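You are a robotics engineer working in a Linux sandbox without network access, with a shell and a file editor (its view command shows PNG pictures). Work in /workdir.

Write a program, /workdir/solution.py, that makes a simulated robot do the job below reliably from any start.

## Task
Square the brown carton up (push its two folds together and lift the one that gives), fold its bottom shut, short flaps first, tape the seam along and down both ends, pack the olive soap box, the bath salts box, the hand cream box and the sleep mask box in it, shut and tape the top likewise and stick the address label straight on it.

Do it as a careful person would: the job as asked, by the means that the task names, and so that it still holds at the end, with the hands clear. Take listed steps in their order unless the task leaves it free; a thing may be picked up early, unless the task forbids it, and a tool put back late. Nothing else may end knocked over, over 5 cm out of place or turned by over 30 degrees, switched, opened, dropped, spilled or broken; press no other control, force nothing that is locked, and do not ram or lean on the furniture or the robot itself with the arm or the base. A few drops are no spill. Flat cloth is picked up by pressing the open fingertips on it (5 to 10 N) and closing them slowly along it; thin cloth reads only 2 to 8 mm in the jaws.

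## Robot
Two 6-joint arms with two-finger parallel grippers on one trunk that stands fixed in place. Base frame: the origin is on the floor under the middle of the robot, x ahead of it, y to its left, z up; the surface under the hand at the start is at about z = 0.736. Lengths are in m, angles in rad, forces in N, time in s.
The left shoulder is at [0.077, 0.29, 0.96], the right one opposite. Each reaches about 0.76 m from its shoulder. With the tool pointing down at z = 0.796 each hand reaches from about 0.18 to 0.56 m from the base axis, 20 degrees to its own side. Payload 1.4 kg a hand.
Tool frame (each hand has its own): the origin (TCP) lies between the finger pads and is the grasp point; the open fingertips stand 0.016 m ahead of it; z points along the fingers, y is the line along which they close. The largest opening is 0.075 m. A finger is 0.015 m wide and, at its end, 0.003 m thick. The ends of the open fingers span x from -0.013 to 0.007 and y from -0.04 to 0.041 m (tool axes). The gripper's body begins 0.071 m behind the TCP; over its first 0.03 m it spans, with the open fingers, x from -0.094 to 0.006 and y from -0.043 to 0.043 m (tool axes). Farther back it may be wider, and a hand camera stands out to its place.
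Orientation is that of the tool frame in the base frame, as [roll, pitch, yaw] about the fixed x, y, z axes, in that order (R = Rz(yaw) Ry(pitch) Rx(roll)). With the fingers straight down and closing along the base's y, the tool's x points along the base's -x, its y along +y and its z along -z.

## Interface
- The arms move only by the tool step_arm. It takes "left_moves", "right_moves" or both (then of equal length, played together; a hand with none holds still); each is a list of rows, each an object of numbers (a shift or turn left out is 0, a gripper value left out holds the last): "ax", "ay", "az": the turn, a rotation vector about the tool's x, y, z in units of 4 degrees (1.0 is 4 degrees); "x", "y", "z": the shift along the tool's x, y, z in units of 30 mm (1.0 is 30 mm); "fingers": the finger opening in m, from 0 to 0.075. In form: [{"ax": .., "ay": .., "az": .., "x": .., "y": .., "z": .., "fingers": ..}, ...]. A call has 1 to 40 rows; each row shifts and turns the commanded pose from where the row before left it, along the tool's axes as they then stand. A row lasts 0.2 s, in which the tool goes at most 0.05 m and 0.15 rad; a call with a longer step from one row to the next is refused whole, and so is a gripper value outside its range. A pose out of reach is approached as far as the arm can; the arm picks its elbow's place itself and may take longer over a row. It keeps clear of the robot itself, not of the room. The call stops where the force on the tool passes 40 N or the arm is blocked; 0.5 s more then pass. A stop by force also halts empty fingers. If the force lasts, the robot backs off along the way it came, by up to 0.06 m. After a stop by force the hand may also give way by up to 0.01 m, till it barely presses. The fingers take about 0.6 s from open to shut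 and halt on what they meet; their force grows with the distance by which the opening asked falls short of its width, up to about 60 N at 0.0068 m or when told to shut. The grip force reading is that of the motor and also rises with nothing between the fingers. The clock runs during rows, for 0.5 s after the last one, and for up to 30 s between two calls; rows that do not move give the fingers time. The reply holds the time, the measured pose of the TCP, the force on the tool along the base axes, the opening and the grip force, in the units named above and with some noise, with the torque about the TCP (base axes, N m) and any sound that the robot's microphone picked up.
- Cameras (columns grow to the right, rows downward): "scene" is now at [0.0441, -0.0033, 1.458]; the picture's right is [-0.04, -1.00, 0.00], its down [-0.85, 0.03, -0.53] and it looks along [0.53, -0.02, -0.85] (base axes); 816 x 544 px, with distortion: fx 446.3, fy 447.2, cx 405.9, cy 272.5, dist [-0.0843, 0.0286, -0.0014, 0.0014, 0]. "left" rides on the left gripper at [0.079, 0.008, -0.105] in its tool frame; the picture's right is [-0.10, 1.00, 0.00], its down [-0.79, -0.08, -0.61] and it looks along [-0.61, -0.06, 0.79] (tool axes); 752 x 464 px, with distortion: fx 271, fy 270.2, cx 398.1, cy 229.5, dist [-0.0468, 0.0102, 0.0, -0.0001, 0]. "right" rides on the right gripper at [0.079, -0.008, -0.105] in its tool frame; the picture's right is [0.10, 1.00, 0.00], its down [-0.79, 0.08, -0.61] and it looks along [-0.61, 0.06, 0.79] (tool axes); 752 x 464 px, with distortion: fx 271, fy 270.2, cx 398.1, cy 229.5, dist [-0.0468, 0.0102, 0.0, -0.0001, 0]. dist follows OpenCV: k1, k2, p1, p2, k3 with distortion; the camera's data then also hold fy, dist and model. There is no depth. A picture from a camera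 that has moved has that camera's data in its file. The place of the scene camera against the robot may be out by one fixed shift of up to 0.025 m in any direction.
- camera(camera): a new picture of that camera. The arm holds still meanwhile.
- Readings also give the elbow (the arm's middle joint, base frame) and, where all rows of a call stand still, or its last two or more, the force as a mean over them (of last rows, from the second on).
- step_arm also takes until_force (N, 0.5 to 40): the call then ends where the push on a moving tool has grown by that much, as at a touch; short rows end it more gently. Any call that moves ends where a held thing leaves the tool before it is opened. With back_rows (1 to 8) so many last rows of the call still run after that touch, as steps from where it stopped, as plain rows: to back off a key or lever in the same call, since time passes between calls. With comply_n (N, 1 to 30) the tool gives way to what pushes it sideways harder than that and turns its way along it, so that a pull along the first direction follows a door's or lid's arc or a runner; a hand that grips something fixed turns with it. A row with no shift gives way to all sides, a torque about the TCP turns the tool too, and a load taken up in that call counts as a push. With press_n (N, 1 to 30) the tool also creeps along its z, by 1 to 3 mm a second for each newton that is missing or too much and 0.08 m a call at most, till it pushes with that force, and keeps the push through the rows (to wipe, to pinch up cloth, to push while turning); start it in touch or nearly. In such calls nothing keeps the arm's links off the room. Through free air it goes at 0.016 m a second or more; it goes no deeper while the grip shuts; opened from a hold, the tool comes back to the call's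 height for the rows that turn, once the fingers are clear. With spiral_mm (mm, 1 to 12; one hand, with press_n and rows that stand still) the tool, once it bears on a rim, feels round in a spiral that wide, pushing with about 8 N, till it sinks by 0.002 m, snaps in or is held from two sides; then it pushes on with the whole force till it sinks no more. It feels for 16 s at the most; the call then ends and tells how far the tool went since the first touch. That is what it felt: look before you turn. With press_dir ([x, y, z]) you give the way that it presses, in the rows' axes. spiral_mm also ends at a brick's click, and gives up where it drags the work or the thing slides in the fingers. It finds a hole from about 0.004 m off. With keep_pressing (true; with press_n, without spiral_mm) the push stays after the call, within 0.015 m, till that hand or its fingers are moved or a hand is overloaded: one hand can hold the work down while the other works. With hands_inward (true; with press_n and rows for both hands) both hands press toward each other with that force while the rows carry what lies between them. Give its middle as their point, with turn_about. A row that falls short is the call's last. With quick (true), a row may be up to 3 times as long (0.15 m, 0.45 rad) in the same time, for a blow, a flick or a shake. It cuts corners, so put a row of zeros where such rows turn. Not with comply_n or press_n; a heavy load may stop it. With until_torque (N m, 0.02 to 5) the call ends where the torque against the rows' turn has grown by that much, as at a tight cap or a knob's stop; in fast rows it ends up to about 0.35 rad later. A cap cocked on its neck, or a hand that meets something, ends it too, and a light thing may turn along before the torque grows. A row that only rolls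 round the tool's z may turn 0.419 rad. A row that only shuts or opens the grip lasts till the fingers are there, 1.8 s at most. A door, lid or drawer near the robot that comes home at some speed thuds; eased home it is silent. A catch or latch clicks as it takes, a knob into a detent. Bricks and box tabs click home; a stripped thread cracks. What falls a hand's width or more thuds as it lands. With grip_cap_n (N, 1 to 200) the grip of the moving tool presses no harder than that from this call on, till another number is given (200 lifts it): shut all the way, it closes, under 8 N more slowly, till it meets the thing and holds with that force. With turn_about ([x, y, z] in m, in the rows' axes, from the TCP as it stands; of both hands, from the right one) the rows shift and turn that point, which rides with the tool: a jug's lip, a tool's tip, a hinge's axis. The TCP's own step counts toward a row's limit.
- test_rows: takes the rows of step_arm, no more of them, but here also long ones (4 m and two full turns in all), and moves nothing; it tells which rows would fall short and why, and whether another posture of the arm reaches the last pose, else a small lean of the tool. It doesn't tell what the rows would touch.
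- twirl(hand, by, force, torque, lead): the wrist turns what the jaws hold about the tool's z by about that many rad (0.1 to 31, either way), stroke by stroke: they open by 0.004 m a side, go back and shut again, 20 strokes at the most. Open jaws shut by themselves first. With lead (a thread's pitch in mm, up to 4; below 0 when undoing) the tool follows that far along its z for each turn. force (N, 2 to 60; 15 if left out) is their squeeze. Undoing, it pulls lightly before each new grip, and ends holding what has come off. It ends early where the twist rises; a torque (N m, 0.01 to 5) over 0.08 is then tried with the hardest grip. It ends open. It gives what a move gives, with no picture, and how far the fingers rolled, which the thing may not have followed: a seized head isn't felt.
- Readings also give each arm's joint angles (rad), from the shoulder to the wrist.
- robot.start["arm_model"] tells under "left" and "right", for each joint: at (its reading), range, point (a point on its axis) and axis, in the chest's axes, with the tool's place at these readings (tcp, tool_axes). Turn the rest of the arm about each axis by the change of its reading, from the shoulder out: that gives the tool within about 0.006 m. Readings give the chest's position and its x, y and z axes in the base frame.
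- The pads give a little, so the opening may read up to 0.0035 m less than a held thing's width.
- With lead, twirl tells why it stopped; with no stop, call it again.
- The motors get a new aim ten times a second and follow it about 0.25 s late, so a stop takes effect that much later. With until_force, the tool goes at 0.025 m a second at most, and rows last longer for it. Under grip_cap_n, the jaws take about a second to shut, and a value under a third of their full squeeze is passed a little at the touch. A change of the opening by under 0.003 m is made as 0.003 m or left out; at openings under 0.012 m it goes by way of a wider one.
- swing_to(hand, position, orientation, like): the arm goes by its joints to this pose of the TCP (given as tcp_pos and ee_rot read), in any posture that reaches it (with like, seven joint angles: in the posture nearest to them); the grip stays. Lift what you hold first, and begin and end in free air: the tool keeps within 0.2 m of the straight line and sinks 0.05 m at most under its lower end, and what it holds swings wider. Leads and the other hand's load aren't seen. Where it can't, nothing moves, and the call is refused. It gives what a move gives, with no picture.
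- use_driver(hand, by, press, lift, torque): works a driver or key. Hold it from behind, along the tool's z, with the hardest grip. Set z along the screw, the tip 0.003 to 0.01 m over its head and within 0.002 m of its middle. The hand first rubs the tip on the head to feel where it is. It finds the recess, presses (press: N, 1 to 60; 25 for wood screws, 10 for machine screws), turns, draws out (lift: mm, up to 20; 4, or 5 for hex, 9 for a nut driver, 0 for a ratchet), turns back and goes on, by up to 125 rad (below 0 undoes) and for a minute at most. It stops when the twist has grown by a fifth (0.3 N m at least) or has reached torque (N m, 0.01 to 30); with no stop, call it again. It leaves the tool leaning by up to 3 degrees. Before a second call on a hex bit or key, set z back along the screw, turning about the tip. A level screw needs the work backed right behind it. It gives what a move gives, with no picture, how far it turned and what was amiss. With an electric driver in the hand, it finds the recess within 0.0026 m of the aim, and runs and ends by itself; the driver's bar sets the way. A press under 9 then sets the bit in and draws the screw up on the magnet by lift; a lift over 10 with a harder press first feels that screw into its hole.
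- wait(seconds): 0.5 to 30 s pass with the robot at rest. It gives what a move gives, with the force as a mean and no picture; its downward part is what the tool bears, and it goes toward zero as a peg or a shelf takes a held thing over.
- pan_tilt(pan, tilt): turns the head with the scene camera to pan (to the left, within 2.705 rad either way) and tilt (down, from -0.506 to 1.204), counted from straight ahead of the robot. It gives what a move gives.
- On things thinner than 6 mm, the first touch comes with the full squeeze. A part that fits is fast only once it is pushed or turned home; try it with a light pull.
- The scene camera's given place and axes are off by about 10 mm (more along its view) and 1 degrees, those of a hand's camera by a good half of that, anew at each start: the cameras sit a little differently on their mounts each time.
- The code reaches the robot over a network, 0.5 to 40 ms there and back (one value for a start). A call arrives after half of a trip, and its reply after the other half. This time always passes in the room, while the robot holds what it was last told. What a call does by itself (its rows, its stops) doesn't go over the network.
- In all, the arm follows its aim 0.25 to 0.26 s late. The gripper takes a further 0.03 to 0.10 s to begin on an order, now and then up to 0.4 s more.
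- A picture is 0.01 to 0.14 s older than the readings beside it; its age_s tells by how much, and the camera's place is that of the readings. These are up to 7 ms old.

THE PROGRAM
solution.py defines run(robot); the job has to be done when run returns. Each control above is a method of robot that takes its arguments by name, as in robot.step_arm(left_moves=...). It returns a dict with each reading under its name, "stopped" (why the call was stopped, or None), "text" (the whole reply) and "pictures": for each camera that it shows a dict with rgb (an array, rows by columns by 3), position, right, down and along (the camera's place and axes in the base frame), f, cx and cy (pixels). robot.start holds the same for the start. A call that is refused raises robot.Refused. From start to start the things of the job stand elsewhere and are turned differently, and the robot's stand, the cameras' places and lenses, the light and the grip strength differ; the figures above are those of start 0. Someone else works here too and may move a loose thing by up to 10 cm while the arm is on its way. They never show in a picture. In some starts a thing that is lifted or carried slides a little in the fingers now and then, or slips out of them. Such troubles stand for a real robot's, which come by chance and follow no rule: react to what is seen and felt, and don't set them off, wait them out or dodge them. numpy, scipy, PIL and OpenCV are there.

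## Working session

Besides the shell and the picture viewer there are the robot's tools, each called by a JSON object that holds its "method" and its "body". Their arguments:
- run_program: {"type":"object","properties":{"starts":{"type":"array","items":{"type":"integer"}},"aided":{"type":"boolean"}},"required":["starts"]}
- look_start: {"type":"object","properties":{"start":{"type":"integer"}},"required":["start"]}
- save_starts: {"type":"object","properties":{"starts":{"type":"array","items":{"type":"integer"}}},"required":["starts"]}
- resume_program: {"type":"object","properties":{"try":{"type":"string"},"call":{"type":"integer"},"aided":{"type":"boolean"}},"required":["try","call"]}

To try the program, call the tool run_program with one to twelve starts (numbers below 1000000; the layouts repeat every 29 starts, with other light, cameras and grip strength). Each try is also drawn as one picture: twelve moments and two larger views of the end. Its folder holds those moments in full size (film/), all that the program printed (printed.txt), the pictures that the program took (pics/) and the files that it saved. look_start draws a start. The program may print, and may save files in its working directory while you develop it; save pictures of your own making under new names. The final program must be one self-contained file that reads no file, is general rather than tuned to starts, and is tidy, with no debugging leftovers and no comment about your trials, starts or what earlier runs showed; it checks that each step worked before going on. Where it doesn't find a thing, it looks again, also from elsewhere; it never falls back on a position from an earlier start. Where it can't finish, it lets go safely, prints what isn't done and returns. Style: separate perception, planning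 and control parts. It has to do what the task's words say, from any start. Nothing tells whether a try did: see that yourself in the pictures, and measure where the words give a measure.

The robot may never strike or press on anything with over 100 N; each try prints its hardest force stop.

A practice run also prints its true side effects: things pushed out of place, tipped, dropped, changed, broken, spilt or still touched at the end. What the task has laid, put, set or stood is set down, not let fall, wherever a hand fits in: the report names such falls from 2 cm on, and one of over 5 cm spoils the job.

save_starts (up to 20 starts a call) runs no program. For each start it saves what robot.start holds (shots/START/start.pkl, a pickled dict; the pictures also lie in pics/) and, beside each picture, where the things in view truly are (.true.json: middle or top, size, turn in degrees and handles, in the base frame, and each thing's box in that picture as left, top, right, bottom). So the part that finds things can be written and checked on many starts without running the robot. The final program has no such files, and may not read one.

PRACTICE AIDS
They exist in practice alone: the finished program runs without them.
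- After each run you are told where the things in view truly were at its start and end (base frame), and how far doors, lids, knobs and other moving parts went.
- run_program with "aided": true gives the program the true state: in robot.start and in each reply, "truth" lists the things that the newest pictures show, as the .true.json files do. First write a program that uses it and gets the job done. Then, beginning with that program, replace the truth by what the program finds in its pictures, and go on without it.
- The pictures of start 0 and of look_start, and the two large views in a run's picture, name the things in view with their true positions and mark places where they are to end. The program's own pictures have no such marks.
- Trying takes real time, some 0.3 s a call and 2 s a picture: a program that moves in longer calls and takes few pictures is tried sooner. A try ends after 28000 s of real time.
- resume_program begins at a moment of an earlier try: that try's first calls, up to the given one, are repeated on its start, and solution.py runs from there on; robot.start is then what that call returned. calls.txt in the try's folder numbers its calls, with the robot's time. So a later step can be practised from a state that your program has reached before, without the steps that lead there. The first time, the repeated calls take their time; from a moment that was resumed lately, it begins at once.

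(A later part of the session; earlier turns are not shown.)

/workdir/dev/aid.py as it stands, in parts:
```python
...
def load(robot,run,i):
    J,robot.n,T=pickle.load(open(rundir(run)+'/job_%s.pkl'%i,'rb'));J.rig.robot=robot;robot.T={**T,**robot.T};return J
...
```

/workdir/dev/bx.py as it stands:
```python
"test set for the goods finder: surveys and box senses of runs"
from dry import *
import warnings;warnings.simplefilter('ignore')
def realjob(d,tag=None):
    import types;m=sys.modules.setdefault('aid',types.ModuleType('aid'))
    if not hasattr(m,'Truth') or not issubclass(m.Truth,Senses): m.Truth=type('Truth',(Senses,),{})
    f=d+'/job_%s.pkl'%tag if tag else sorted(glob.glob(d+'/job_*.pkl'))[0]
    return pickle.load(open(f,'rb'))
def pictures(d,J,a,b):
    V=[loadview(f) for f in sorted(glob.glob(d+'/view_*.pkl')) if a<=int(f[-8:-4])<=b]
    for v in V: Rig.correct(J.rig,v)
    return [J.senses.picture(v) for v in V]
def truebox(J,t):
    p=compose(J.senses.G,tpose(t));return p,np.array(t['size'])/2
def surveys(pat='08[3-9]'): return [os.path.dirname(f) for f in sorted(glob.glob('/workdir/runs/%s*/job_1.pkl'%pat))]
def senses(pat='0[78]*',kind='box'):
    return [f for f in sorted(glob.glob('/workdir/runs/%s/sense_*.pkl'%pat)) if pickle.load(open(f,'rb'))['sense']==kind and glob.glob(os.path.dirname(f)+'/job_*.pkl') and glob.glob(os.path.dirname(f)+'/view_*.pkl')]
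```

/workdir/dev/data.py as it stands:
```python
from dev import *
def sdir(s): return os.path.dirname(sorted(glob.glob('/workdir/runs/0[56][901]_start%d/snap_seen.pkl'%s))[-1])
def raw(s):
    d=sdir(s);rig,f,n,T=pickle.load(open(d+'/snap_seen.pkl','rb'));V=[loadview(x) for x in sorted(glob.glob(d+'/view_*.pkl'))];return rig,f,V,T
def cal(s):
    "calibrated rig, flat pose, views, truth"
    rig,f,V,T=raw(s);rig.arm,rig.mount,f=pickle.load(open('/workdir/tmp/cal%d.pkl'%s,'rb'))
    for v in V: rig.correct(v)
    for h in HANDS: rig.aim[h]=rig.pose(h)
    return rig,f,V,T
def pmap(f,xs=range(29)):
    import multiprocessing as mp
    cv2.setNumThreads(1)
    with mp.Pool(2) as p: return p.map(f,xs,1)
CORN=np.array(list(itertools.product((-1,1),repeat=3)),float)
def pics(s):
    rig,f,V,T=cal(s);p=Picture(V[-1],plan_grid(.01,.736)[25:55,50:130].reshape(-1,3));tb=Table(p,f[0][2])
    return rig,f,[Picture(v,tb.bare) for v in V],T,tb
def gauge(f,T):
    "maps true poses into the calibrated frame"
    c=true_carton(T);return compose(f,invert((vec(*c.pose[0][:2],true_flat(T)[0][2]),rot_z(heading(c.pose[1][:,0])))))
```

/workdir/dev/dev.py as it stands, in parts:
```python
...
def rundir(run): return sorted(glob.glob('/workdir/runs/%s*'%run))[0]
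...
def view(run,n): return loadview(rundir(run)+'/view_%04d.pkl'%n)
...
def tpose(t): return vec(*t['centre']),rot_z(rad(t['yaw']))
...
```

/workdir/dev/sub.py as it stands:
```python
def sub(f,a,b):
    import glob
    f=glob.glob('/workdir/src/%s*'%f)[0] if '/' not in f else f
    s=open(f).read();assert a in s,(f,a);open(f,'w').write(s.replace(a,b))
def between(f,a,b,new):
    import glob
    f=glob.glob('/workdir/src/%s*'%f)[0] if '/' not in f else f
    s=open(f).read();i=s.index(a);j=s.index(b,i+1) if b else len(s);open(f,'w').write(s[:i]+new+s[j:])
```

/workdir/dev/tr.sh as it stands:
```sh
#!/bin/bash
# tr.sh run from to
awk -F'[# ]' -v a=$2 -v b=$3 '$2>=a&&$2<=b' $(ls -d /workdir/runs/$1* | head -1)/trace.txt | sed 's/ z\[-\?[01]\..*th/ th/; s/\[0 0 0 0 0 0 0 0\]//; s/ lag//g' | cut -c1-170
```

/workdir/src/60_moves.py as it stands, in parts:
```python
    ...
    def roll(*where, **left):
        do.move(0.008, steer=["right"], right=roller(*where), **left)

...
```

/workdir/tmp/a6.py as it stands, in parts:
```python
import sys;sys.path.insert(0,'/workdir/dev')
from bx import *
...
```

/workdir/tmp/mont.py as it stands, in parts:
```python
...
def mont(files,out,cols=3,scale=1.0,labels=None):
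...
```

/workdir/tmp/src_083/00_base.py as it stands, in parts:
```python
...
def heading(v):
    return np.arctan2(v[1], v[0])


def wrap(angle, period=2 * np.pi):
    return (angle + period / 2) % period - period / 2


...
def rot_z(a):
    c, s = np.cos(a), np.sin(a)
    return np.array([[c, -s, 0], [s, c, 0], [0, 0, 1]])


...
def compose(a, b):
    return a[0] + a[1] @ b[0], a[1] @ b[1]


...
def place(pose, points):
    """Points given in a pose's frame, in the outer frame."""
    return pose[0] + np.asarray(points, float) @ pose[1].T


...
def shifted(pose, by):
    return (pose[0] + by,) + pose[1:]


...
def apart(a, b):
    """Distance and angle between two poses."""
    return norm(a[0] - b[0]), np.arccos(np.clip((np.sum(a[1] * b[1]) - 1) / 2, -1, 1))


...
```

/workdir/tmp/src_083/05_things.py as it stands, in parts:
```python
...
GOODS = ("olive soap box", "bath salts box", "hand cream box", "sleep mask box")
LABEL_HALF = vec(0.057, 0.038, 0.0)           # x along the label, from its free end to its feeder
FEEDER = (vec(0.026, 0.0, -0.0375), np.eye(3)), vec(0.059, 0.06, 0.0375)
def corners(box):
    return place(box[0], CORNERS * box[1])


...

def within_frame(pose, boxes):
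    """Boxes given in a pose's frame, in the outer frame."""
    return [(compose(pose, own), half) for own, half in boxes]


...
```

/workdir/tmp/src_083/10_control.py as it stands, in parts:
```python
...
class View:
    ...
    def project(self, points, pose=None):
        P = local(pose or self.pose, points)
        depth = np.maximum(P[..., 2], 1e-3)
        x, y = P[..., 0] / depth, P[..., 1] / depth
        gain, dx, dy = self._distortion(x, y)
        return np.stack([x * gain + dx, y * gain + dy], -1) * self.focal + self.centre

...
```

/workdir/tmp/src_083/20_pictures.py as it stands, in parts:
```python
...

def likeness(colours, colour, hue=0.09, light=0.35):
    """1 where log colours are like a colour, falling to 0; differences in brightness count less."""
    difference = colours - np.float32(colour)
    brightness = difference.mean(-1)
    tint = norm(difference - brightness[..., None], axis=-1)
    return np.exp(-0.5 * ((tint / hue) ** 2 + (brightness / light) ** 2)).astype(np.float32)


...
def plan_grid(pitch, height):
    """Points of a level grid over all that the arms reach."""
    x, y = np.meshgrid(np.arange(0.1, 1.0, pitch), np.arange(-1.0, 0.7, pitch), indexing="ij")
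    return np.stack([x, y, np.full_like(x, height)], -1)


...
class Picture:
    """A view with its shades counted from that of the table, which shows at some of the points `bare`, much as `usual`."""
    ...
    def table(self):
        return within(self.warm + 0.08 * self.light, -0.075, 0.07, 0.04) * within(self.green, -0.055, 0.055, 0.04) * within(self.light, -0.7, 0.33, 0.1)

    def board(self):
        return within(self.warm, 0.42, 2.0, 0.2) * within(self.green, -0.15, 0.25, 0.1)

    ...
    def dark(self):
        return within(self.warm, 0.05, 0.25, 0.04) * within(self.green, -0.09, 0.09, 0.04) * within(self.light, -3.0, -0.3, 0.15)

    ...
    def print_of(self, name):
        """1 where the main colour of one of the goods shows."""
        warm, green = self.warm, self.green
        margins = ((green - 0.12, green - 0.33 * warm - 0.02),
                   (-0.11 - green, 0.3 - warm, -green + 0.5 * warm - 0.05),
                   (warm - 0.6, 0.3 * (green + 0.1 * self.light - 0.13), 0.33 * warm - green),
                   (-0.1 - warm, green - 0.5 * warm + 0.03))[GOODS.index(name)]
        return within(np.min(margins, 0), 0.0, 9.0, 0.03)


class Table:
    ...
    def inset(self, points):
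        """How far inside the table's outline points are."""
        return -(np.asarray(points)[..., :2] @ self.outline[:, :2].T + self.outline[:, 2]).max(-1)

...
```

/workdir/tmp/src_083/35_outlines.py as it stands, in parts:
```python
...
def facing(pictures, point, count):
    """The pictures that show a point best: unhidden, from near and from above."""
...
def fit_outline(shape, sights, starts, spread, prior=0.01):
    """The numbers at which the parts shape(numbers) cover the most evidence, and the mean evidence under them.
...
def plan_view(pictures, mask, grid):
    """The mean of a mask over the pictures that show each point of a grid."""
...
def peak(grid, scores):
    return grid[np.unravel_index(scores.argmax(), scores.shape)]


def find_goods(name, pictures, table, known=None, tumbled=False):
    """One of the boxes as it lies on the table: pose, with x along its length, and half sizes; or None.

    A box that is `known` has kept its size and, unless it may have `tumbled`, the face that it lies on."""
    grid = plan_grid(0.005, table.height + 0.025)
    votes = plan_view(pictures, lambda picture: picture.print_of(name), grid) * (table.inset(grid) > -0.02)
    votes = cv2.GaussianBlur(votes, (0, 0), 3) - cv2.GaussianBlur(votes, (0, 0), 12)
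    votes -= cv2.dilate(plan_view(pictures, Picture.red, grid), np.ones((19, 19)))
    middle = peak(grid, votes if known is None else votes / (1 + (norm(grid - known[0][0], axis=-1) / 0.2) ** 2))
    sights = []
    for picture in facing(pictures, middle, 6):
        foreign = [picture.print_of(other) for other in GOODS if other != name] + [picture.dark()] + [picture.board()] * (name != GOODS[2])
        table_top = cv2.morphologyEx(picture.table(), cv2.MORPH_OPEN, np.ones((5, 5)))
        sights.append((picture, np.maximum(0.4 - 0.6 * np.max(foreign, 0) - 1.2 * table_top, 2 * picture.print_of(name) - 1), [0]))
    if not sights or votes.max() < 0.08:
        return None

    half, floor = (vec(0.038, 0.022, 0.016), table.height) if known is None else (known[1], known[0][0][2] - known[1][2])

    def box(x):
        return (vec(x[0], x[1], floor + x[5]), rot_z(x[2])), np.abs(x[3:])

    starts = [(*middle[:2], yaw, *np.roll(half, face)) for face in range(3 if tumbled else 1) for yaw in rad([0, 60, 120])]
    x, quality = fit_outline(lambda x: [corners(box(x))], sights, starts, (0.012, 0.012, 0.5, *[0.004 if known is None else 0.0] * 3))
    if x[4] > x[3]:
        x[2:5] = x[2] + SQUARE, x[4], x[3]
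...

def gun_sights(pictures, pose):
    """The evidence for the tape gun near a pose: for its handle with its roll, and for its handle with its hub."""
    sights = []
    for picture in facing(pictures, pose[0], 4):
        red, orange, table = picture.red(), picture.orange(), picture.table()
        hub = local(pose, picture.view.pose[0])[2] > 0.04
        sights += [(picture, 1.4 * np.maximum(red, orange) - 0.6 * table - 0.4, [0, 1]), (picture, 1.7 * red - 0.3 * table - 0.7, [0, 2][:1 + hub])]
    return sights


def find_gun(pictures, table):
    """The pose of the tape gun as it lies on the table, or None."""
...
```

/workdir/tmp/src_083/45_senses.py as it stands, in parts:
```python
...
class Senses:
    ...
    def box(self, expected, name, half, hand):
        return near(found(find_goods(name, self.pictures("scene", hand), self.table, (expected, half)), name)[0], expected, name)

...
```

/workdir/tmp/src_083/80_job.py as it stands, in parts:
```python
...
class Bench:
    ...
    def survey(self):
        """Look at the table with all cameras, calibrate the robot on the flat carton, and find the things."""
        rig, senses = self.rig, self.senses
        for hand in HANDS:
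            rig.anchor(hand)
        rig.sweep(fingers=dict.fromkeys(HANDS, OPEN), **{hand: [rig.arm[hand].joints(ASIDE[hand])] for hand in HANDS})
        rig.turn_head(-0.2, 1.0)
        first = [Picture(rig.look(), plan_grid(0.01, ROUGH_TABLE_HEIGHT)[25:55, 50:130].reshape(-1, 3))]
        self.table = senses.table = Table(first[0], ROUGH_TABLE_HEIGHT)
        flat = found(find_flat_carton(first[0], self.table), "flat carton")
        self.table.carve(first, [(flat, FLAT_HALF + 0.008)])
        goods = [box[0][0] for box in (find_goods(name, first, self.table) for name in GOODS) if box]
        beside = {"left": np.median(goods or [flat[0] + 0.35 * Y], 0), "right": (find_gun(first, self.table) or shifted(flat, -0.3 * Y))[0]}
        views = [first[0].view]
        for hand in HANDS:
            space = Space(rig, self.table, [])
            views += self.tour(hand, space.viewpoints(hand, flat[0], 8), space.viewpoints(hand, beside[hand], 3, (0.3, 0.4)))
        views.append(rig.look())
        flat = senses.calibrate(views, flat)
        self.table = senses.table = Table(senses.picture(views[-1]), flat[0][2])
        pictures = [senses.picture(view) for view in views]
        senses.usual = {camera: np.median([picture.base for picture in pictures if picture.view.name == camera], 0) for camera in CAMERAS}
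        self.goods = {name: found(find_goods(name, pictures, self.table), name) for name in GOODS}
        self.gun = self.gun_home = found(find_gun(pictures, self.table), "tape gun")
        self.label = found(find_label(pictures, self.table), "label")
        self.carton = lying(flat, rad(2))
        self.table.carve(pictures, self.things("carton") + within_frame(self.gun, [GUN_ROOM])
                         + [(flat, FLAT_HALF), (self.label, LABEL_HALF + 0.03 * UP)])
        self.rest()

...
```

View /workdir/tmp/m0.png

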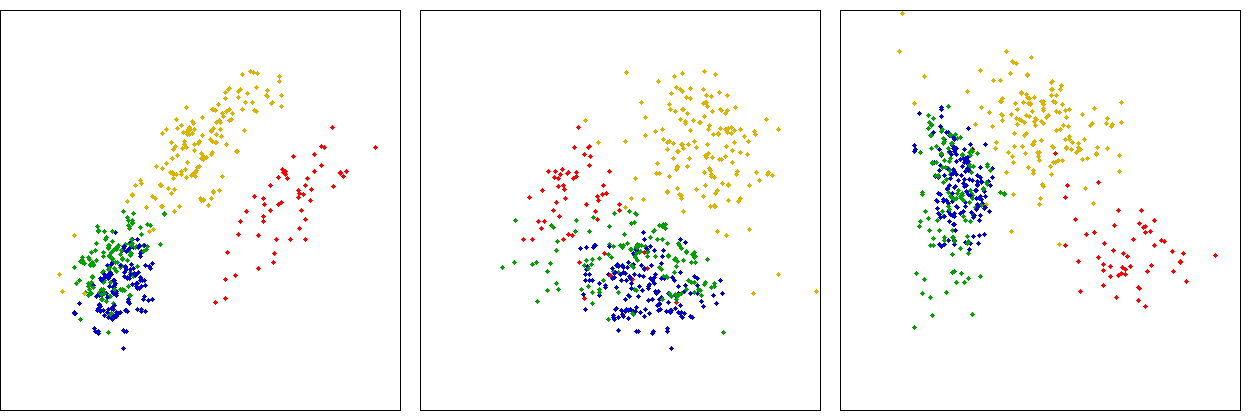

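```bash
cd /workdir && cat > tmp/e.py <<'E'
import sys;sys.path.insert(0,'/workdir/dev')
from sub import *
sub('20','(warm - 0.6, 0.3 * (green + 0.1 * self.light - 0.13), 0.33 * warm - green)','(green + 0.25 * warm - 0.335, green - 0.41 * warm + 0.27, 0.33 * warm - green)')
between('20','def likeness','def within','')
sub('05','LABEL_HALF =','USUAL_HALF = dict(zip(GOODS, np.array([(75, 48, 30), (70, 45, 40), (85, 34, 30), (75, 50, 26)]) / 2000))\nLABEL_HALF =')
between('35','    half, floor = (vec(0.038','def gun_sights','''    half, floor = (USUAL_HALF[name], table.height) if known is None else (known[1], known[0][0][2] - known[1][2])

    def box(numbers):
        x, y, yaw, growth, face = numbers
        size = np.roll(half, int(face)) * (1 + np.clip(growth, -0.13, 0.13))
        return (vec(x, y, floor + size[2]), rot_z(yaw)), vec(max(size[:2]), min(size[:2]), size[2])

    starts = [(*middle[:2], yaw, 0, face) for face in range(3 if tumbled or known is None else 1) for yaw in rad([0, 60, 120])]
    numbers, quality = fit_outline(lambda numbers: [corners(box(numbers))], sights, starts, (0.012, 0.012, 0.5, 0.06 * (known is None), 0))
    if known is not None and known[0][1][:, 0] @ rot_z(numbers[2])[:, 0] < 0:
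        numbers[2] += np.pi
    return box(numbers) if quality > 0.3 else None


''')
E
python3 tmp/e.py; cat > tmp/b1.py <<'E'
import sys;sys.path.insert(0,'/workdir/dev')
from bx import *
from data import pics,gauge
Q=[];fo=sol.fit_outline
def f2(*a,**k): r=fo(*a,**k);Q.append(r[1]);return r
sol.fit_outline=f2
def one(s):
    if isinstance(s,str): J,n,T=realjob(s,1);P=pictures(s,J,0,n);G=J.senses.G;tb=J.table
    else: rig,f,P,T,tb=pics(s);G=gauge(f,T)
    o=[]
    for n in GOODS:
        b=find_goods(n,P,tb);t=compose(G,tpose(T[n]))
        if b is None: print(s,n,'NONE',Q[-1:]);continue
        e=[norm((b[0][0]-t[0])[:2])*1000,abs(deg(wrap(heading(b[0][1][:,0])-heading(t[1][:,0]),np.pi))),*(2000*b[1]-1000*np.array(T[n]['size'])),Q[-1]];o.append(e)
        if e[0]>5 or e[1]>5 or np.abs(e[2:5]).max()>4 or e[5]<.45: print(str(s)[-11:],n,np.round(e,1))
    return o
A=np.array(sum(pmap(one,surveys('083')+surveys('084_start3[56]')+list(range(29))),[]))
print(np.round(np.percentile(A,(1,50,99),0),2))
E
time python3 tmp/b1.py
```

```text
[[  0.22   0.01 -16.72  -5.47  -0.96   0.53]
 [  1.5    0.56   0.29   0.03   0.27   0.7 ]
 [340.01  12.65   2.58   1.67  29.31   0.83]]
real	2m37.220s
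user	5m2.682s
sys	0m1.692s
```

```bash
cd /workdir && time python3 -u tmp/b1.py
```

```text
083_start29 bath salts box [ 0.4  0.1 -0.  -5.3  4.9  0.7]
083_start30 bath salts box [ 1.   0.3  0.4 -4.6  5.1  0.8]
083_start32 hand cream box [ 0.3  0.2  1.2 -3.3  4.5  0.7]
083_start33 bath salts box [ 0.3  0.9 -0.3 -4.9  5.4  0.7]
083_start33 hand cream box [ 0.5  0.5  0.8 -4.3  3.9  0.7]
083_start34 hand cream box [ 1.2  1.2 -0.5 -4.1  4.2  0.8]
083_start36 hand cream box [916.5  29.4 -41.6   1.9  68.    0.9]
083_start38 hand cream box [ 1.3  0.3  1.1 -3.7  4.3  0.8]
084_start36 hand cream box [911.1  56.7 -41.6   1.9  68.    0.9]
0 bath salts box [ 0.4  0.5  0.8 -4.8  5.4  0.7]
1 bath salts box [ 0.4  0.5  0.3 -4.7  5.   0.7]
2 bath salts box [ 1.5  0.5 -1.4 -5.8  4.1  0.7]
5 bath salts box [ 0.3  0.1  2.1 -3.9  6.6  0.7]
4 bath salts box [ 1.2  0.   0.9 -4.2  6.1  0.7]
9 hand cream box [ 2.3  0.   0.8 -3.8  4.1  0.7]
11 hand cream box [ 1.1  1.7  2.3 -3.   4.9  0.6]
17 hand cream box [ 2.9  0.7  1.3 -3.9  4.1  0.6]
25 bath salts box [ 1.   0.  -0.9 -4.8  3.8  0.7]
25 hand cream box [ 0.2  0.6  0.5 -3.6  4.2  0.6]
27 bath salts box [ 0.2  1.9 -1.1 -5.7  4.5  0.7]
26 bath salts box [ 1.6  1.2 -0.  -5.   5.   0.7]
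27 hand cream box [ 0.3  0.8 -0.9 -4.9  4.4  0.8]
28 hand cream box [ 1.3  0.5 -0.5 -4.2  3.8  0.7]
[[  0.22   0.01 -16.72  -5.47  -0.96   0.53]
 [  1.5    0.56   0.29   0.03   0.27   0.7 ]
 [340.01  12.65   2.58   1.67  29.31   0.83]]
real	2m33.117s
user	4m54.050s
sys	0m2.186s
```

```bash
cd /workdir && cat > tmp/a7.py <<'E'
import sys;sys.path.insert(0,'/workdir/dev')
from bx import *
from data import pics,gauge
def one(s):
    if isinstance(s,str): J,n,T=realjob(s,1);P=pictures(s,J,0,n);G=J.senses.G;table=J.table
    else: rig,f,P,T,table=pics(s);G=gauge(f,T)
    o=[];grid=plan_grid(0.005,table.height+0.025);red=cv2.dilate(plan_view(P,Picture.red,grid),np.ones((19,19)))
    for name in GOODS:
        votes=plan_view(P,lambda p:p.print_of(name),grid)*(table.inset(grid)>-0.02)
        votes=cv2.GaussianBlur(votes,(0,0),3)-cv2.GaussianBlur(votes,(0,0),12)-red
        t=place(G,T[name]['centre']);m=norm(grid-t,axis=-1)<.06;a,b=votes[m].max(),votes[~m].max();o.append((a,b,*t[:2]))
        if b>.4*a: print(str(s)[-11:],name,'%.2f %.2f'%(a,b),np.round(peak(grid,votes*~m),2),flush=True)
    return o
A=np.array(pmap(one,surveys('083')+list(range(29))))
print(np.round(A.min(0),2),np.round(A.max(0),2))
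E
time python3 tmp/a7.py
```

```text
083_start29 sleep mask box 0.38 0.19 [0.43 0.19 0.76]
083_start31 sleep mask box 0.23 0.17 [0.59 0.27 0.77]
083_start32 sleep mask box 0.33 0.14 [0.42 0.08 0.76]
083_start34 bath salts box 0.35 0.14 [0.44 0.27 0.76]
083_start33 sleep mask box 0.38 0.24 [0.45 0.1  0.76]
083_start34 hand cream box 0.46 0.20 [0.52 0.08 0.76]
083_start34 sleep mask box 0.34 0.28 [0.6  0.25 0.76]
083_start35 olive soap box 0.37 0.16 [0.47 0.03 0.77]
083_start35 hand cream box 0.24 0.16 [0.54 0.21 0.77]
083_start35 sleep mask box 0.23 0.17 [0.46 0.13 0.77]
083_start36 hand cream box 0.23 0.43 [ 0.9  -0.51  0.77]
083_start37 sleep mask box 0.31 0.22 [0.46 0.13 0.77]
083_start38 sleep mask box 0.32 0.14 [0.42 0.08 0.77]
0 hand cream box 0.36 0.24 [ 0.8  -0.65  0.76]
0 sleep mask box 0.36 0.21 [0.44 0.18 0.76]
1 hand cream box 0.28 0.13 [ 0.86 -0.58  0.76]
2 sleep mask box 0.29 0.25 [0.59 0.26 0.77]
4 sleep mask box 0.36 0.29 [0.44 0.11 0.76]
5 hand cream box 0.38 0.18 [0.51 0.08 0.76]
5 sleep mask box 0.34 0.31 [0.61 0.25 0.76]
6 olive soap box 0.34 0.19 [0.48 0.02 0.77]
6 hand cream box 0.18 0.10 [ 0.9  -0.55  0.77]
6 sleep mask box 0.17 0.15 [0.45 0.12 0.77]
8 sleep mask box 0.22 0.17 [0.46 0.13 0.76]
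9 sleep mask box 0.37 0.17 [0.41 0.09 0.77]
10 hand cream box 0.36 0.17 [ 0.56 -0.05  0.77]
11 olive soap box 0.43 0.19 [0.55 0.1  0.76]
10 sleep mask box 0.40 0.24 [0.58 0.11 0.77]
11 hand cream box 0.33 0.16 [ 0.57 -0.05  0.76]
11 sleep mask box 0.28 0.19 [0.4  0.21 0.76]
12 olive soap box 0.36 0.18 [0.45 0.02 0.77]
12 bath salts box 0.37 0.15 [0.53 0.06 0.77]
13 bath salts box 0.37 0.16 [0.28 0.41 0.76]
12 sleep mask box 0.33 0.18 [0.7  0.11 0.77]
13 hand cream box 0.39 0.16 [0.46 0.28 0.76]
14 bath salts box 0.47 0.22 [0.43 0.16 0.77]
14 hand cream box 0.45 0.24 [0.44 0.03 0.77]
14 sleep mask box 0.22 0.10 [0.33 0.15 0.77]
15 sleep mask box 0.21 0.12 [0.44 0.09 0.77]
17 sleep mask box 0.18 0.14 [0.47 0.06 0.76]
16 sleep mask box 0.35 0.21 [0.59 0.18 0.76]
18 sleep mask box 0.39 0.33 [0.58 0.15 0.77]
19 sleep mask box 0.36 0.24 [0.44 0.14 0.77]
21 olive soap box 0.41 0.21 [0.53 0.31 0.76]
21 bath salts box 0.41 0.17 [0.49 0.16 0.76]
20 sleep mask box 0.37 0.26 [0.47 0.12 0.76]
21 sleep mask box 0.30 0.16 [0.35 0.26 0.76]
22 bath salts box 0.40 0.19 [0.29 0.29 0.76]
22 hand cream box 0.37 0.22 [0.48 0.05 0.76]
23 olive soap box 0.50 0.25 [0.53 0.2  0.77]
22 sleep mask box 0.31 0.22 [0.41 0.23 0.76]
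23 bath salts box 0.42 0.19 [0.34 0.12 0.77]
23 hand cream box 0.39 0.17 [0.47 0.02 0.77]
23 sleep mask box 0.26 0.20 [0.45 0.15 0.77]
24 sleep mask box 0.28 0.23 [0.5  0.22 0.76]
25 sleep mask box 0.21 0.12 [ 0.47 -0.02  0.76]
26 sleep mask box 0.32 0.26 [0.47 0.18 0.76]
27 sleep mask box 0.27 0.12 [0.38 0.1  0.76]
28 sleep mask box 0.23 0.15 [0.66 0.12 0.77]
[[ 0.29  0.01  0.28 -0.11]
 [ 0.3   0.02  0.28 -0.01]
 [ 0.17  0.01  0.3  -0.09]
 [ 0.17  0.01  0.34  0.03]] [[0.52 0.25 0.58 0.35]
 [0.48 0.22 0.65 0.35]
 [0.52 0.43 0.61 0.34]
 [0.4  0.33 0.75 0.31]]
real	0m16.763s
user	0m30.402s
sys	0m1.688s
```

```bash
cd /workdir && cat > tmp/e.py <<'E'
import sys;sys.path.insert(0,'/workdir/dev')
from sub import *
sub('35','* (table.inset(grid) > -0.02)\n','* (table.inset(grid) > -0.02) * (norm(grid[..., :2], axis=-1) < 0.88)\n')
sub('35','''    starts = [(*middle[:2], yaw, 0, face) for face in range(3 if tumbled or known is None else 1) for yaw in rad([0, 60, 120])]
''','''    faces = [0] + [face for face in (1, 2) if (tumbled or known is None) and abs(half[2 - face] - half[2]) > 0.004]
    starts = [(*middle[:2], yaw, 0, face) for face in faces for yaw in rad([0, 60, 120])]
''')
E
python3 tmp/e.py; cat > tmp/b2.py <<'E'
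import sys;sys.path.insert(0,'/workdir/dev')
from bx import *
Q=[];fo=sol.fit_outline
def f2(*a,**k): r=fo(*a,**k);Q.append(r[1]);return r
sol.fit_outline=f2
def one(f):
    d=os.path.dirname(f);S=pickle.load(open(f,'rb'));J,_,T=realjob(d);n=S['details'][0]
    if S['true'] is None: return []
    J.senses.usual=S['usual'];P=pictures(d,J,*S['views']);half=np.array(T[n]['size'])/2;Q.clear()
    e=(vec(*S['expected'][0][:2],J.table.height+half[2]),S['expected'][1])
    b=find_goods(n,P,J.table,(e,half),len(P)>3);t=S['true']
    if b is None: print(f[14:],n,len(P),'NONE',Q[-1:],'was',S['got'] is not None,flush=True);return []
    e=[norm((b[0][0]-t[0])[:2])*1000,abs(deg(wrap(heading(b[0][1][:,0])-heading(t[1][:,0]),np.pi))),2000*(b[1][2]-half[2]),Q[-1]]
    if e[0]>6 or e[1]>8 or abs(e[2])>4 or e[3]<.42: print(f[14:],n,len(P),np.round(e,2),flush=True)
    return [e]
A=np.array(sum(pmap(one,senses(sys.argv[1])),[]))
print(len(A),np.round(np.percentile(A,(1,50,95),0),2))
E
time python3 tmp/b2.py '08[1-4]_*'
```

```text
081_start0/sense_0300.pkl olive soap box 3 [1.86 2.16 0.   0.42]
081_start0/sense_0303.pkl bath salts box 3 [1.15 1.69 0.   0.36]
081_start0/sense_0309.pkl sleep mask box 3 [1.23 0.08 0.   0.36]
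081_start0/sense_0335.pkl olive soap box 3 [1.89 0.43 0.   0.42]
081_start0/sense_0338.pkl bath salts box 3 [0.9  0.18 0.   0.36]
081_start0/sense_0344.pkl sleep mask box 3 [0.88 0.13 0.   0.37]
081_start0/sense_0356.pkl olive soap box 3 [1.74 0.38 0.   0.42]
081_start0/sense_0359.pkl bath salts box 3 [1.11 1.46 0.   0.36]
081_start0/sense_0365.pkl sleep mask box 3 [1.2  0.46 0.   0.37]
081_start12/sense_0090.pkl bath salts box 3 [3.64 4.03 0.   0.4 ]
081_start12/sense_0152.pkl olive soap box 3 [6.34 0.25 0.   0.62]
081_start12/sense_0155.pkl bath salts box 3 [4.54 4.23 0.   0.4 ]
081_start12/sense_0158.pkl hand cream box 3 [42.22 57.48  0.    0.36]
081_start12/sense_0199.pkl bath salts box 3 [4.57 3.12 0.   0.41]
081_start2/sense_0100.pkl sleep mask box 3 [3.73 4.18 0.   0.35]
081_start2/sense_0149.pkl sleep mask box 3 [3.74 0.85 0.   0.33]
081_start2/sense_0239.pkl sleep mask box 3 [3.9  1.02 0.   0.34]
081_start2/sense_0292.pkl bath salts box 3 [1.93 0.04 0.   0.33]
081_start2/sense_0331.pkl bath salts box 3 [2.32 0.38 0.   0.33]
081_start2/sense_0401.pkl bath salts box 3 [1.72 0.68 0.   0.32]
081_start20/sense_0540.pkl sleep mask box 3 [3.91 0.27 0.   0.41]
081_start9/sense_0239.pkl hand cream box 3 [ 5.78 13.09  0.    0.68]
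083_start29/sense_0167.pkl bath salts box 3 [2.59 0.51 0.   0.31]
083_start29/sense_0310.pkl bath salts box 3 [2.59 0.25 0.   0.36]
083_start29/sense_0378.pkl bath salts box 3 [2.57 0.64 0.   0.33]
083_start32/sense_0253.pkl bath salts box 3 [2.73 1.52 0.   0.36]
083_start32/sense_0312.pkl bath salts box 3 [2.86 0.69 0.   0.35]
083_start32/sense_0371.pkl bath salts box 3 [1.87 0.43 0.   0.35]
083_start35/sense_0393.pkl bath salts box 3 [2.17 0.27 0.   0.34]
083_start35/sense_0396.pkl hand cream box 3 [0.34 7.01 0.   0.42]
083_start35/sense_0531.pkl hand cream box 3 [1.   8.17 0.   0.41]
083_start35/sense_0596.pkl bath salts box 3 [2.5  0.75 0.   0.33]
083_start35/sense_0599.pkl hand cream box 3 NONE [] was True
083_start38/sense_0276.pkl olive soap box 3 [0.97 1.17 0.   0.37]
083_start38/sense_0345.pkl olive soap box 3 [1.18 2.24 0.   0.37]
083_start38/sense_0351.pkl hand cream box 3 [127.34   4.38   0.     0.37]
083_start38/sense_0402.pkl olive soap box 3 [0.85 1.32 0.   0.37]
083_start38/sense_0472.pkl olive soap box 3 [1.04 1.91 0.   0.37]
084_start35/sense_0497.pkl sleep mask box 3 [0.64 1.86 0.   0.38]
084_start35/sense_0527.pkl sleep mask box 3 [0.94 1.03 0.   0.37]
084_start36/sense_0462.pkl sleep mask box 3 [1.73 3.26 0.   0.41]
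084_start36/sense_0477.pkl sleep mask box 3 [1.08 2.05 0.   0.41]
373 [[0.25 0.02 0.   0.33]
 [1.89 0.71 0.   0.57]
 [4.37 4.14 0.   0.76]]
real	1m18.045s
user	2m22.872s
sys	0m5.739s
```

```bash
cd /workdir && cat > tmp/b3.py <<'E'
import sys;sys.path.insert(0,'/workdir/dev')
from bx import *
ims=[]
for a in sys.argv[1:]:
    f='/workdir/runs/%s/sense_%04d.pkl'%(a.split(':')[0],int(a.split(':')[1]))
    d=os.path.dirname(f);S=pickle.load(open(f,'rb'));J,_,T=realjob(d);n=S['details'][0]
    J.senses.usual=S['usual'];P=pictures(d,J,*S['views']);t=S['true'];print(a,'was',S['got'] and np.round(apart(S['got'],t),3))
    for p in P[:3]:
        x,y=p.view.project(t[0]).astype(int);r=30;im=np.vstack([cv2.getRectSubPix(i,(2*r,2*r),(float(x),float(y))) for i in (bgr(p.view).copy(),np.uint8(255*np.dstack([p.table(),p.print_of(n),1-p.open])))])
        ims.append(cv2.resize(im,None,fx=2.2,fy=2.2))
mont(ims,'/workdir/tmp/m0.png',9,1,list(range(len(ims))))
E
rm -f tmp/m0.png; python3 tmp/b3.py 081_start12:158 083_start35:599 083_start38:351
```

```text
081_start12:158 was [0.003 0.03 ]
083_start35:599 was [0.041 1.404]
083_start38:351 was [0.004 0.044]
```

View /workdir/tmp/m0.png

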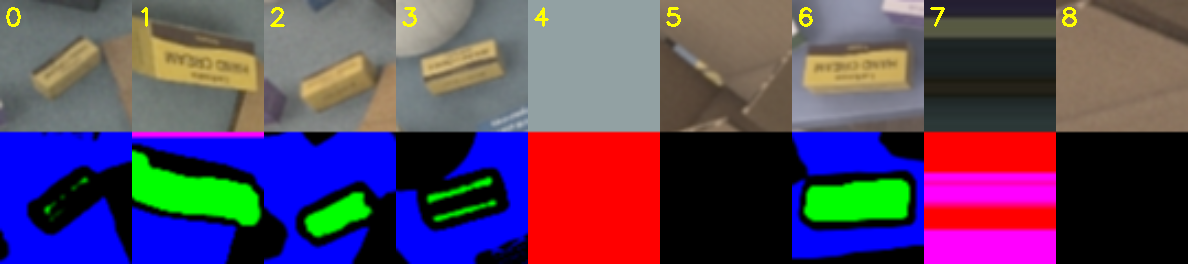

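```bash
cd /workdir && cat > tmp/e.py <<'E'
import sys;sys.path.insert(0,'/workdir/dev')
from sub import *
sub('20','(green + 0.25 * warm - 0.335,','(green + 0.25 * warm + 0.2 * np.clip(self.light, 0, 0.3) - 0.335,')
between('35','def find_goods','def gun_sights','''def spot_goods(name, pictures, table, expected=None):
    """The point on the table at which the colour of one of the goods shows most, the more so near an expected one."""
    grid = plan_grid(0.005, table.height + 0.025)
    votes = plan_view(pictures, lambda picture: picture.print_of(name), grid) * (table.inset(grid) > -0.02) * (norm(grid[..., :2], axis=-1) < 0.88)
    votes = cv2.GaussianBlur(votes, (0, 0), 3) - cv2.GaussianBlur(votes, (0, 0), 12)
    votes -= cv2.dilate(cv2.blur(plan_view(pictures, Picture.red, grid), (3, 3)), np.ones((19, 19)))
    return peak(grid, votes if expected is None else votes / (1 + (norm(grid - expected, axis=-1) / 0.2) ** 2))


def goods_sights(name, pictures, point):
    """The evidence for one of the goods near a point: most for its own colour, and some for all that is nothing else."""
    sights = []
    for picture in facing(pictures, point, 6):
        foreign = [picture.print_of(other) for other in GOODS if other != name] + [picture.dark(), picture.board() * (0.5 if name == GOODS[2] else 1)]
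        table_top = cv2.morphologyEx(picture.table(), cv2.MORPH_OPEN, np.ones((5, 5)))
        sights.append((picture, np.maximum(0.3 - 0.5 * np.max(foreign, 0) - 1.1 * table_top, 2 * picture.print_of(name) - 1), [0]))
    return sights


def find_goods(name, pictures, table, known=None, tumbled=True):
    """One of the boxes as it lies on the table: pose, with x along its length, and half sizes; or None.

    A box that is `known` has kept its size and, unless it may have `tumbled`, the face that it lies on."""
    half, floor = (known[1], known[0][0][2] - known[1][2]) if known else (USUAL_HALF[name], table.height)
    middle = spot_goods(name, pictures, table, known and known[0][0])
    sights = goods_sights(name, pictures, middle)
    if not sights:
        return None

    def box(numbers):
        x, y, yaw, growth, face = numbers
        size = np.roll(half, int(face)) * (1 + np.clip(growth, -0.13, 0.13))
        return (vec(x, y, floor + size[2]), rot_z(yaw)), vec(max(size[:2]), min(size[:2]), size[2])

    faces = [0] + [face for face in (1, 2) if tumbled and abs(half[2 - face] - half[2]) > 0.004]
    starts = [(*middle[:2], yaw, 0, face) for face in faces for yaw in rad([0, 60, 120])]
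    numbers, quality = fit_outline(lambda numbers: [corners(box(numbers))], sights, starts, (0.012, 0.012, 0.5, 0.0 if known else 0.06, 0))
    if known and known[0][1][:, 0] @ rot_z(numbers[2])[:, 0] < 0:
        numbers[2] += np.pi
    return box(numbers) if quality > 0.31 else None


''')
sub('45','self.table, (expected, half)), name)','self.table, (expected, half), False), name)')
sub('80','''        goods = [box[0][0] for box in (find_goods(name, first, self.table) for name in GOODS) if box]
        beside = {"left": np.median(goods or [flat[0] + 0.35 * Y], 0), "right": (find_gun(first, self.table) or shifted(flat, -0.3 * Y))[0]}
''','''        beside = {"left": np.median([spot_goods(name, first, self.table, flat[0] + 0.35 * Y) for name in GOODS], 0),
                  "right": (find_gun(first, self.table) or shifted(flat, -0.3 * Y))[0]}
''')
E
python3 tmp/e.py; cat > tmp/b4.py <<'E'
import sys;sys.path.insert(0,'/workdir/dev')
from bx import *
for a in sys.argv[1:]:
    f='/workdir/runs/%s/sense_%04d.pkl'%(a.split(':')[0],int(a.split(':')[1]))
    d=os.path.dirname(f);S=pickle.load(open(f,'rb'));J,_,T=realjob(d);name=S['details'][0];table=J.table
    J.senses.usual=S['usual'];P=pictures(d,J,*S['views']);t=S['true']
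    grid=plan_grid(0.005,table.height+0.025);m=norm(grid-t[0],axis=-1)<.03;m2=norm(grid-t[0],axis=-1)<.07
    print(a,np.round(t[0],2),np.round(spot_goods(name,P,table,t[0]),2),table.inset(t[0]),[(round(float(plan_view([p],lambda p:p.print_of(name),grid)[m].mean()),2),round(float(plan_view([p],Picture.red,grid)[m2].max()),2)) for p in P])
E
python3 tmp/b4.py 081_start12:158 083_start35:599 083_start38:351
```

```text
081_start12:158 [0.59 0.   0.76] [ 0.59 -0.    0.77] 0.21793109352815526 [(0.38, 0.0), (0.47, 0.0), (0.04, 0.0)]
083_start35:599 [0.56 0.26 0.76] [0.56 0.26 0.77] 0.1702813767191355 [(0.45, 0.0), (0.0, 0.0), (0.03, 0.0)]
083_start38:351 [0.28 0.17 0.76] [0.28 0.17 0.77] 0.038945133824284744 [(0.56, 0.0), (0.0, 0.0), (0.0, 0.0)]
```

```bash
cd /workdir && sed -i 's/e\[3\]<.42/e[3]<.3/' tmp/b2.py && sed -i 's/return box(numbers) if quality > 0.31/return box(numbers) if quality > 0.2/' src/35_outlines.py && time python3 tmp/b2.py '08[1-4]_*' | tail -22; cat > tmp/b5.py <<'E'
import sys;sys.path.insert(0,'/workdir/dev')
from bx import *
Q=[];fo=sol.fit_outline
def f2(*a,**k): r=fo(*a,**k);Q.append(r[1]);return r
sol.fit_outline=f2
for run,ns in (('084_start33',(698,720,776)),('081_start20',(744,))):
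  d=rundir(run);J,_,T=realjob(d)
  for n in ns:
    P=pictures(d,J,n-2,n);Q.clear()
    for name in GOODS: find_goods(name,P,J.table,((vec(.45,.15,J.table.height+.015),np.eye(3)),USUAL_HALF[name]))
    print(run,n,len(P),np.round(Q,2))
E
python3 tmp/b5.py
```

```text
081_start12/sense_0087.pkl olive soap box 3 [6.1  0.46 0.   0.58]
081_start12/sense_0152.pkl olive soap box 3 [6.37 0.13 0.   0.58]
081_start12/sense_0196.pkl olive soap box 3 [6.02 0.36 0.   0.58]
081_start2/sense_0100.pkl sleep mask box 3 [3.06 1.08 0.   0.3 ]
081_start2/sense_0149.pkl sleep mask box 3 [2.63 4.04 0.   0.28]
081_start2/sense_0239.pkl sleep mask box 3 [3.68 0.94 0.   0.29]
081_start9/sense_0239.pkl hand cream box 3 [ 5.81 12.76  0.    0.58]
083_start29/sense_0167.pkl bath salts box 3 [2.88 1.77 0.   0.28]
083_start29/sense_0378.pkl bath salts box 3 [2.42 0.48 0.   0.29]
083_start35/sense_0396.pkl hand cream box 3 [5.32 4.76 0.   0.28]
083_start35/sense_0463.pkl hand cream box 3 [5.69 2.34 0.   0.28]
083_start35/sense_0531.pkl hand cream box 3 [5.28 5.2  0.   0.29]
083_start35/sense_0599.pkl hand cream box 3 [5.27 0.95 0.   0.28]
374 [[0.25 0.02 0.   0.28]
 [2.01 0.74 0.   0.5 ]
 [4.85 2.81 0.   0.72]]
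084_start33 698 3 [0.07]
084_start33 720 3 [0.07]
084_start33 776 3 [0.07]
081_start20 744 3 [0.25]
real	1m11.032s
user	2m15.226s
sys	0m4.886s
```

```bash
cd /workdir && cat > tmp/e.py <<'E'
import sys;sys.path.insert(0,'/workdir/dev')
from sub import *
sub('35','shows most, the more so near an expected one."""','shows most, the more so near an expected one; or None."""')
sub('35','''    return peak(grid, votes if expected is None else votes / (1 + (norm(grid - expected, axis=-1) / 0.2) ** 2))
''','''    nearness = 1 if expected is None else 1 / (1 + (norm(grid - expected, axis=-1) / 0.2) ** 2)
    return peak(grid, votes * nearness) if votes.max() > 0.06 else None
''')
sub('35','    sights = goods_sights(name, pictures, middle)\n','    sights = middle is not None and goods_sights(name, pictures, middle)\n')
sub('35','quality > 0.2 else','quality > 0.23 else')
sub('80','''        beside = {"left": np.median([spot_goods(name, first, self.table, flat[0] + 0.35 * Y) for name in GOODS], 0),
                  "right": (find_gun(first, self.table) or shifted(flat, -0.3 * Y))[0]}
''','''        goods = [point for point in (spot_goods(name, first, self.table) for name in GOODS) if point is not None]
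        beside = {"left": np.median(goods or [flat[0] + 0.35 * Y], 0), "right": (find_gun(first, self.table) or shifted(flat, -0.3 * Y))[0]}
''')
E
python3 tmp/e.py; dev/tr.sh 084_start37 146 180; dev/tr.sh 084_start33 185 212
```

```text
#147 carton d[-1 -2 2] r[1 1 -1] th68 up[3 1 -1 -10] lo[0 0 0 0] ERR d[1 1 0] r[1 0 0] th0 up[3 3 1 -1] lo[0 -1 0 0] ag0.83
#148 tuck:241 l[0 -2 -1] P[0 1 2] w40.0 r[2 -1 3] P[0 0 -1] w40.0 C[401 -172 872] y-96 th68 [0 -1 -1 -10 0 1 0 0]
#149 tuck:243 l[1 -3 -1] P[-1 1 2] w2.6 C[400 -173 872] y-96 th68 [0 -1 -1 -10 0 1 0 0]
#150 tuck:243 r[2 -1 3] P[0 0 0] w2.7 C[400 -174 872] y-96 th68 [0 0 -1 -10 0 1 0 0]
#151 tuck:249 l[2 -2 -1] P[0 0 1] w2.6 r[2 0 3] P[0 0 -1] w2.6 C[400 -174 873] y-102 th90 [0 1 -1 -11 0 1 0 0]
#152 tuck:252 l[1 -2 0] P[-1 -2 1] w2.6 r[1 2 3] P[1 2 0] w2.6 C[399 -173 873] y-102 th90 [0 1 -1 1 0 1 0 0]
#153 tuck:253 l[-3 -5 -1] P[0 -3 0] w35.9 r[2 4 3] P[1 3 0] w2.6 C[398 -171 872] y-102 th90 [0 0 -1 16 0 1 0 0]
#154 tuck:254 l[3 7 -3] P[0 1 -3] w35.4 r[0 -1 3] P[0 -2 0] w2.6 C[399 -172 872] y-102 th90 [0 0 -1 128 1 0 0 0]
#155 tuck:255 l[1 -3 0] P[0 0 1] w35.6 r[0 1 3] P[0 0 0] w2.6 C[399 -172 872] y-102 th90 [0 0 -1 69 0 1 0 0]
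#156 tuck:256 r[1 1 3] P[0 0 0] w32.6 C[399 -172 872] y-102 th90 [0 0 -1 69 0 1 0 0]
#157 tuck:257 l[-1 -2 1] P[0 1 1] w35.6 r[-2 1 2] P[0 0 1] w32.6 C[399 -172 872] y-102 th90 [0 0 -1 69 0 1 0 0]
#158 rest:35 l[-2 1 0] P[0 0 0] w0.0 C[399 -172 872] y-102 th90 [0 0 -1 69 1 1 0 0]
#159 rest:35 r[0 -1 1] P[0 0 0] w0.0 C[399 -172 872] y-102 th90 [0 0 -1 69 0 1 0 0]
#162 find carton d[2 0 -1] r[0 0 1] th88 up[4 3 0 69] lo[0 0 0 0] ERR d[1 3 -1] r[1 0 2] th-1 up[3 3 1 0] lo[0 -1 0 0] ag0.86
#163 approach:279 l[2 1 -1] P[0 -1 0] w40.0 C[399 -173 872] y-102 th90 [0 0 -1 69 1 0 0 0]
#164 approach:279 l[0 0 -2] P[0 -1 0] w40.0 C[399 -173 872] y-102 th90 [0 0 -1 69 1 0 0 0]
#165 approach:279 l[0 -1 0] P[0 0 0] w40.0 C[399 -173 872] y-102 th90 [0 0 -1 69 1 0 0 0]
#168 carton d[0 0 1] r[0 0 0] th88 up[4 4 -1 67] lo[0 0 0 0] ERR d[2 3 0] r[1 1 1] th-2 up[4 4 1 -2] lo[-1 0 0 0] ag0.83
#169 seize:284 l[-2 0 -1] P[0 0 0] w40.0 C[399 -173 872] y-102 th90 [0 0 -1 69 1 0 0 0]
#170 seize:285 l[-1 -1 -1] P[0 1 0] w2.6 C[403 -173 872] y-101 th88 [2 0 -1 69 1 0 0 0]
#171 fold_flaps:300 r[-2 1 -1] P[0 0 0] w0.0 C[403 -173 872] y-101 th88 [2 0 -1 69 0 1 0 0]
#172 fold_flaps:300 r[4 -2 4] P[0 1 -2] w0.0 C[403 -173 872] y-101 th88 [2 0 -1 69 0 1 0 0]
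#173 fold_flaps:300 r[-2 1 -1] P[0 0 0] w0.0 C[403 -172 872] y-101 th88 [2 0 -1 69 0 1 0 0]
#174 fold_flaps:304 l[1 0 2] P[-1 -4 0] w2.6 r[0 -23 -12] P[1 8 -4] w0.0 C[407 -163 873] y-101 th93 [2 12 -2 69 1 1 0 0]
#175 fold_flaps:304 l[12 7 -1] P[-1 -1 -1] w2.6 r[14 -27 28] P[6 8 -26] w0.0 C[421 -156 872] y-98 th92 [2 16 -2 69 -6 1 0 0]
#176 perform:155 l[1 0 0] P[0 0 0] w2.5 r[2 -1 6] P[1 1 -4] w0.0 C[422 -156 871] y-98 th92 [2 15 -2 69 -4 1 0 0]
#177 perform:155 l[-1 0 -1] P[0 0 0] w27.6 C[419 -138 872] y-97 th88 [1 5 -2 68 -1 1 0 0]
#178 back_off:709 l[-1 3 -2] P[0 -1 0] w27.6 C[419 -138 872] y-97 th88 [1 5 -2 68 -1 1 0 0]
#179 back_off:709 r[0 0 0] P[0 0 0] w0.0 C[419 -138 872] y-97 th88 [1 5 -2 68 0 1 0 0]
#180 rest:35 l[0 2 -1] P[1 0 0] w0.0 C[419 -138 872] y-97 th88 [1 5 -2 68 -1 1 1 0]
#185 find carton d[-2 -5 -1] r[0 0 1] th89 up[3 -1 -1 71] lo[0 0 0 0] ERR d[-1 0 -2] r[0 0 0] th0 up[3 0 0 -1] lo[0 -1 0 0] ag0.90
#186 approach:279 l[1 3 -4] P[0 0 0] w40.0 C[374 -201 870] y-98 th89 [1 -1 -1 72 1 0 0 -1]
#187 approach:279 l[-1 -1 -1] P[0 0 0] w40.0 C[374 -201 870] y-98 th89 [1 -1 -1 72 1 0 0 -1]
#188 approach:279 l[1 0 0] P[0 0 0] w40.0 C[374 -201 870] y-98 th89 [1 -1 -1 72 1 0 0 -1]
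#191 carton d[2 2 3] r[0 1 -1] th90 up[2 2 1 70] lo[0 0 0 0] ERR d[1 2 0] r[0 1 -1] th1 up[2 3 2 -2] lo[-1 0 0 1] ag0.89
#192 seize:284 l[-2 -1 1] P[0 1 1] w40.0 C[374 -201 870] y-98 th89 [1 -1 -1 72 1 0 0 -1]
#193 seize:285 l[0 -1 1] P[0 1 1] w2.5 C[374 -201 871] y-98 th89 [2 -1 -1 72 1 0 0 -1]
#194 fold_flaps:300 r[0 0 0] P[0 0 0] w0.0 C[374 -201 871] y-98 th89 [2 -1 -1 72 0 1 0 -1]
#195 fold_flaps:304 l[1 -3 2] P[-1 -2 1] w2.5 r[3 -5 0] P[0 5 -4] w0.0 C[376 -198 871] y-99 th93 [1 33 -2 72 0 1 0 -1]
#196 fold_flaps:304 l[4 -1 2] P[0 3 0] w2.5 r[-1 -3 -3] P[-1 -2 -2] w0.0 C[376 -204 871] y-99 th88 [0 143 -2 72 0 1 0 0]
#197 fold_flaps:305 l[0 -3 2] P[0 2 1] w2.5 r[-2 0 -2] P[0 0 1] w0.0 C[374 -205 871] y-99 th88 [0 76 -2 72 0 1 0 0]
#198 fold_flaps:310 r[1 -1 -2] P[0 0 0] w0.0 C[374 -205 871] y-99 th88 [1 76 -2 72 0 0 1 -1]
#199 fold_flaps:310 r[-1 -1 -2] P[0 0 1] w0.0 C[374 -205 871] y-99 th88 [1 76 -2 72 0 0 1 -1]
#200 fold_flaps:310 r[1 1 0] P[0 0 1] w0.0 C[374 -205 871] y-99 th88 [1 76 -2 72 0 0 1 -1]
#201 fold_flaps:312 r[1 0 1] P[0 0 -2] w0.0 C[374 -205 871] y-99 th88 [1 99 -2 110 0 0 1 -1]
#202 bend:288 l[3 -3 4] P[-1 2 -2] w2.5 C[375 -206 871] y-99 th88 [41 99 -2 110 0 0 0 -1]
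#203 fold_flaps:314 r[1 0 3] P[0 1 0] w0.0 C[375 -206 871] y-99 th88 [41 84 -2 88 0 0 0 -1]
#204 approach:279 r[0 2 -1] P[-1 -1 0] w40.0 C[375 -206 871] y-99 th88 [41 84 -2 88 0 0 0 -1]
#205 approach:279 r[0 -1 -2] P[-1 -1 1] w40.0 C[375 -206 871] y-99 th88 [41 84 -2 88 0 0 0 -1]
#206 approach:279 r[0 -1 -2] P[0 -1 1] w40.0 C[375 -206 871] y-99 th88 [41 84 -2 88 0 0 0 -1]
#209 carton d[4 2 -1] r[0 0 -1] th90 up[41 83 0 88] lo[0 0 0 0] ERR d[-1 2 -1] r[0 1 -2] th2 up[1 -1 1 0] lo[0 0 0 1] ag0.76
#210 perform:155 l[0 0 0] P[0 0 0] w2.5 r[0 0 0] P[0 0 0] w40.0 C[375 -206 871] y-99 th88 [41 84 -2 88 0 0 0 -1]
#211 perform:155 l[-3 2 1] P[1 -1 0] w27.5 C[377 -206 870] y-99 th88 [28 81 -2 88 0 0 0 -1]
#212 back_off:709 l[-1 1 -4] P[0 1 1] w27.5 C[384 -196 870] y-105 th88 [22 78 -1 88 0 1 0 -1]
```

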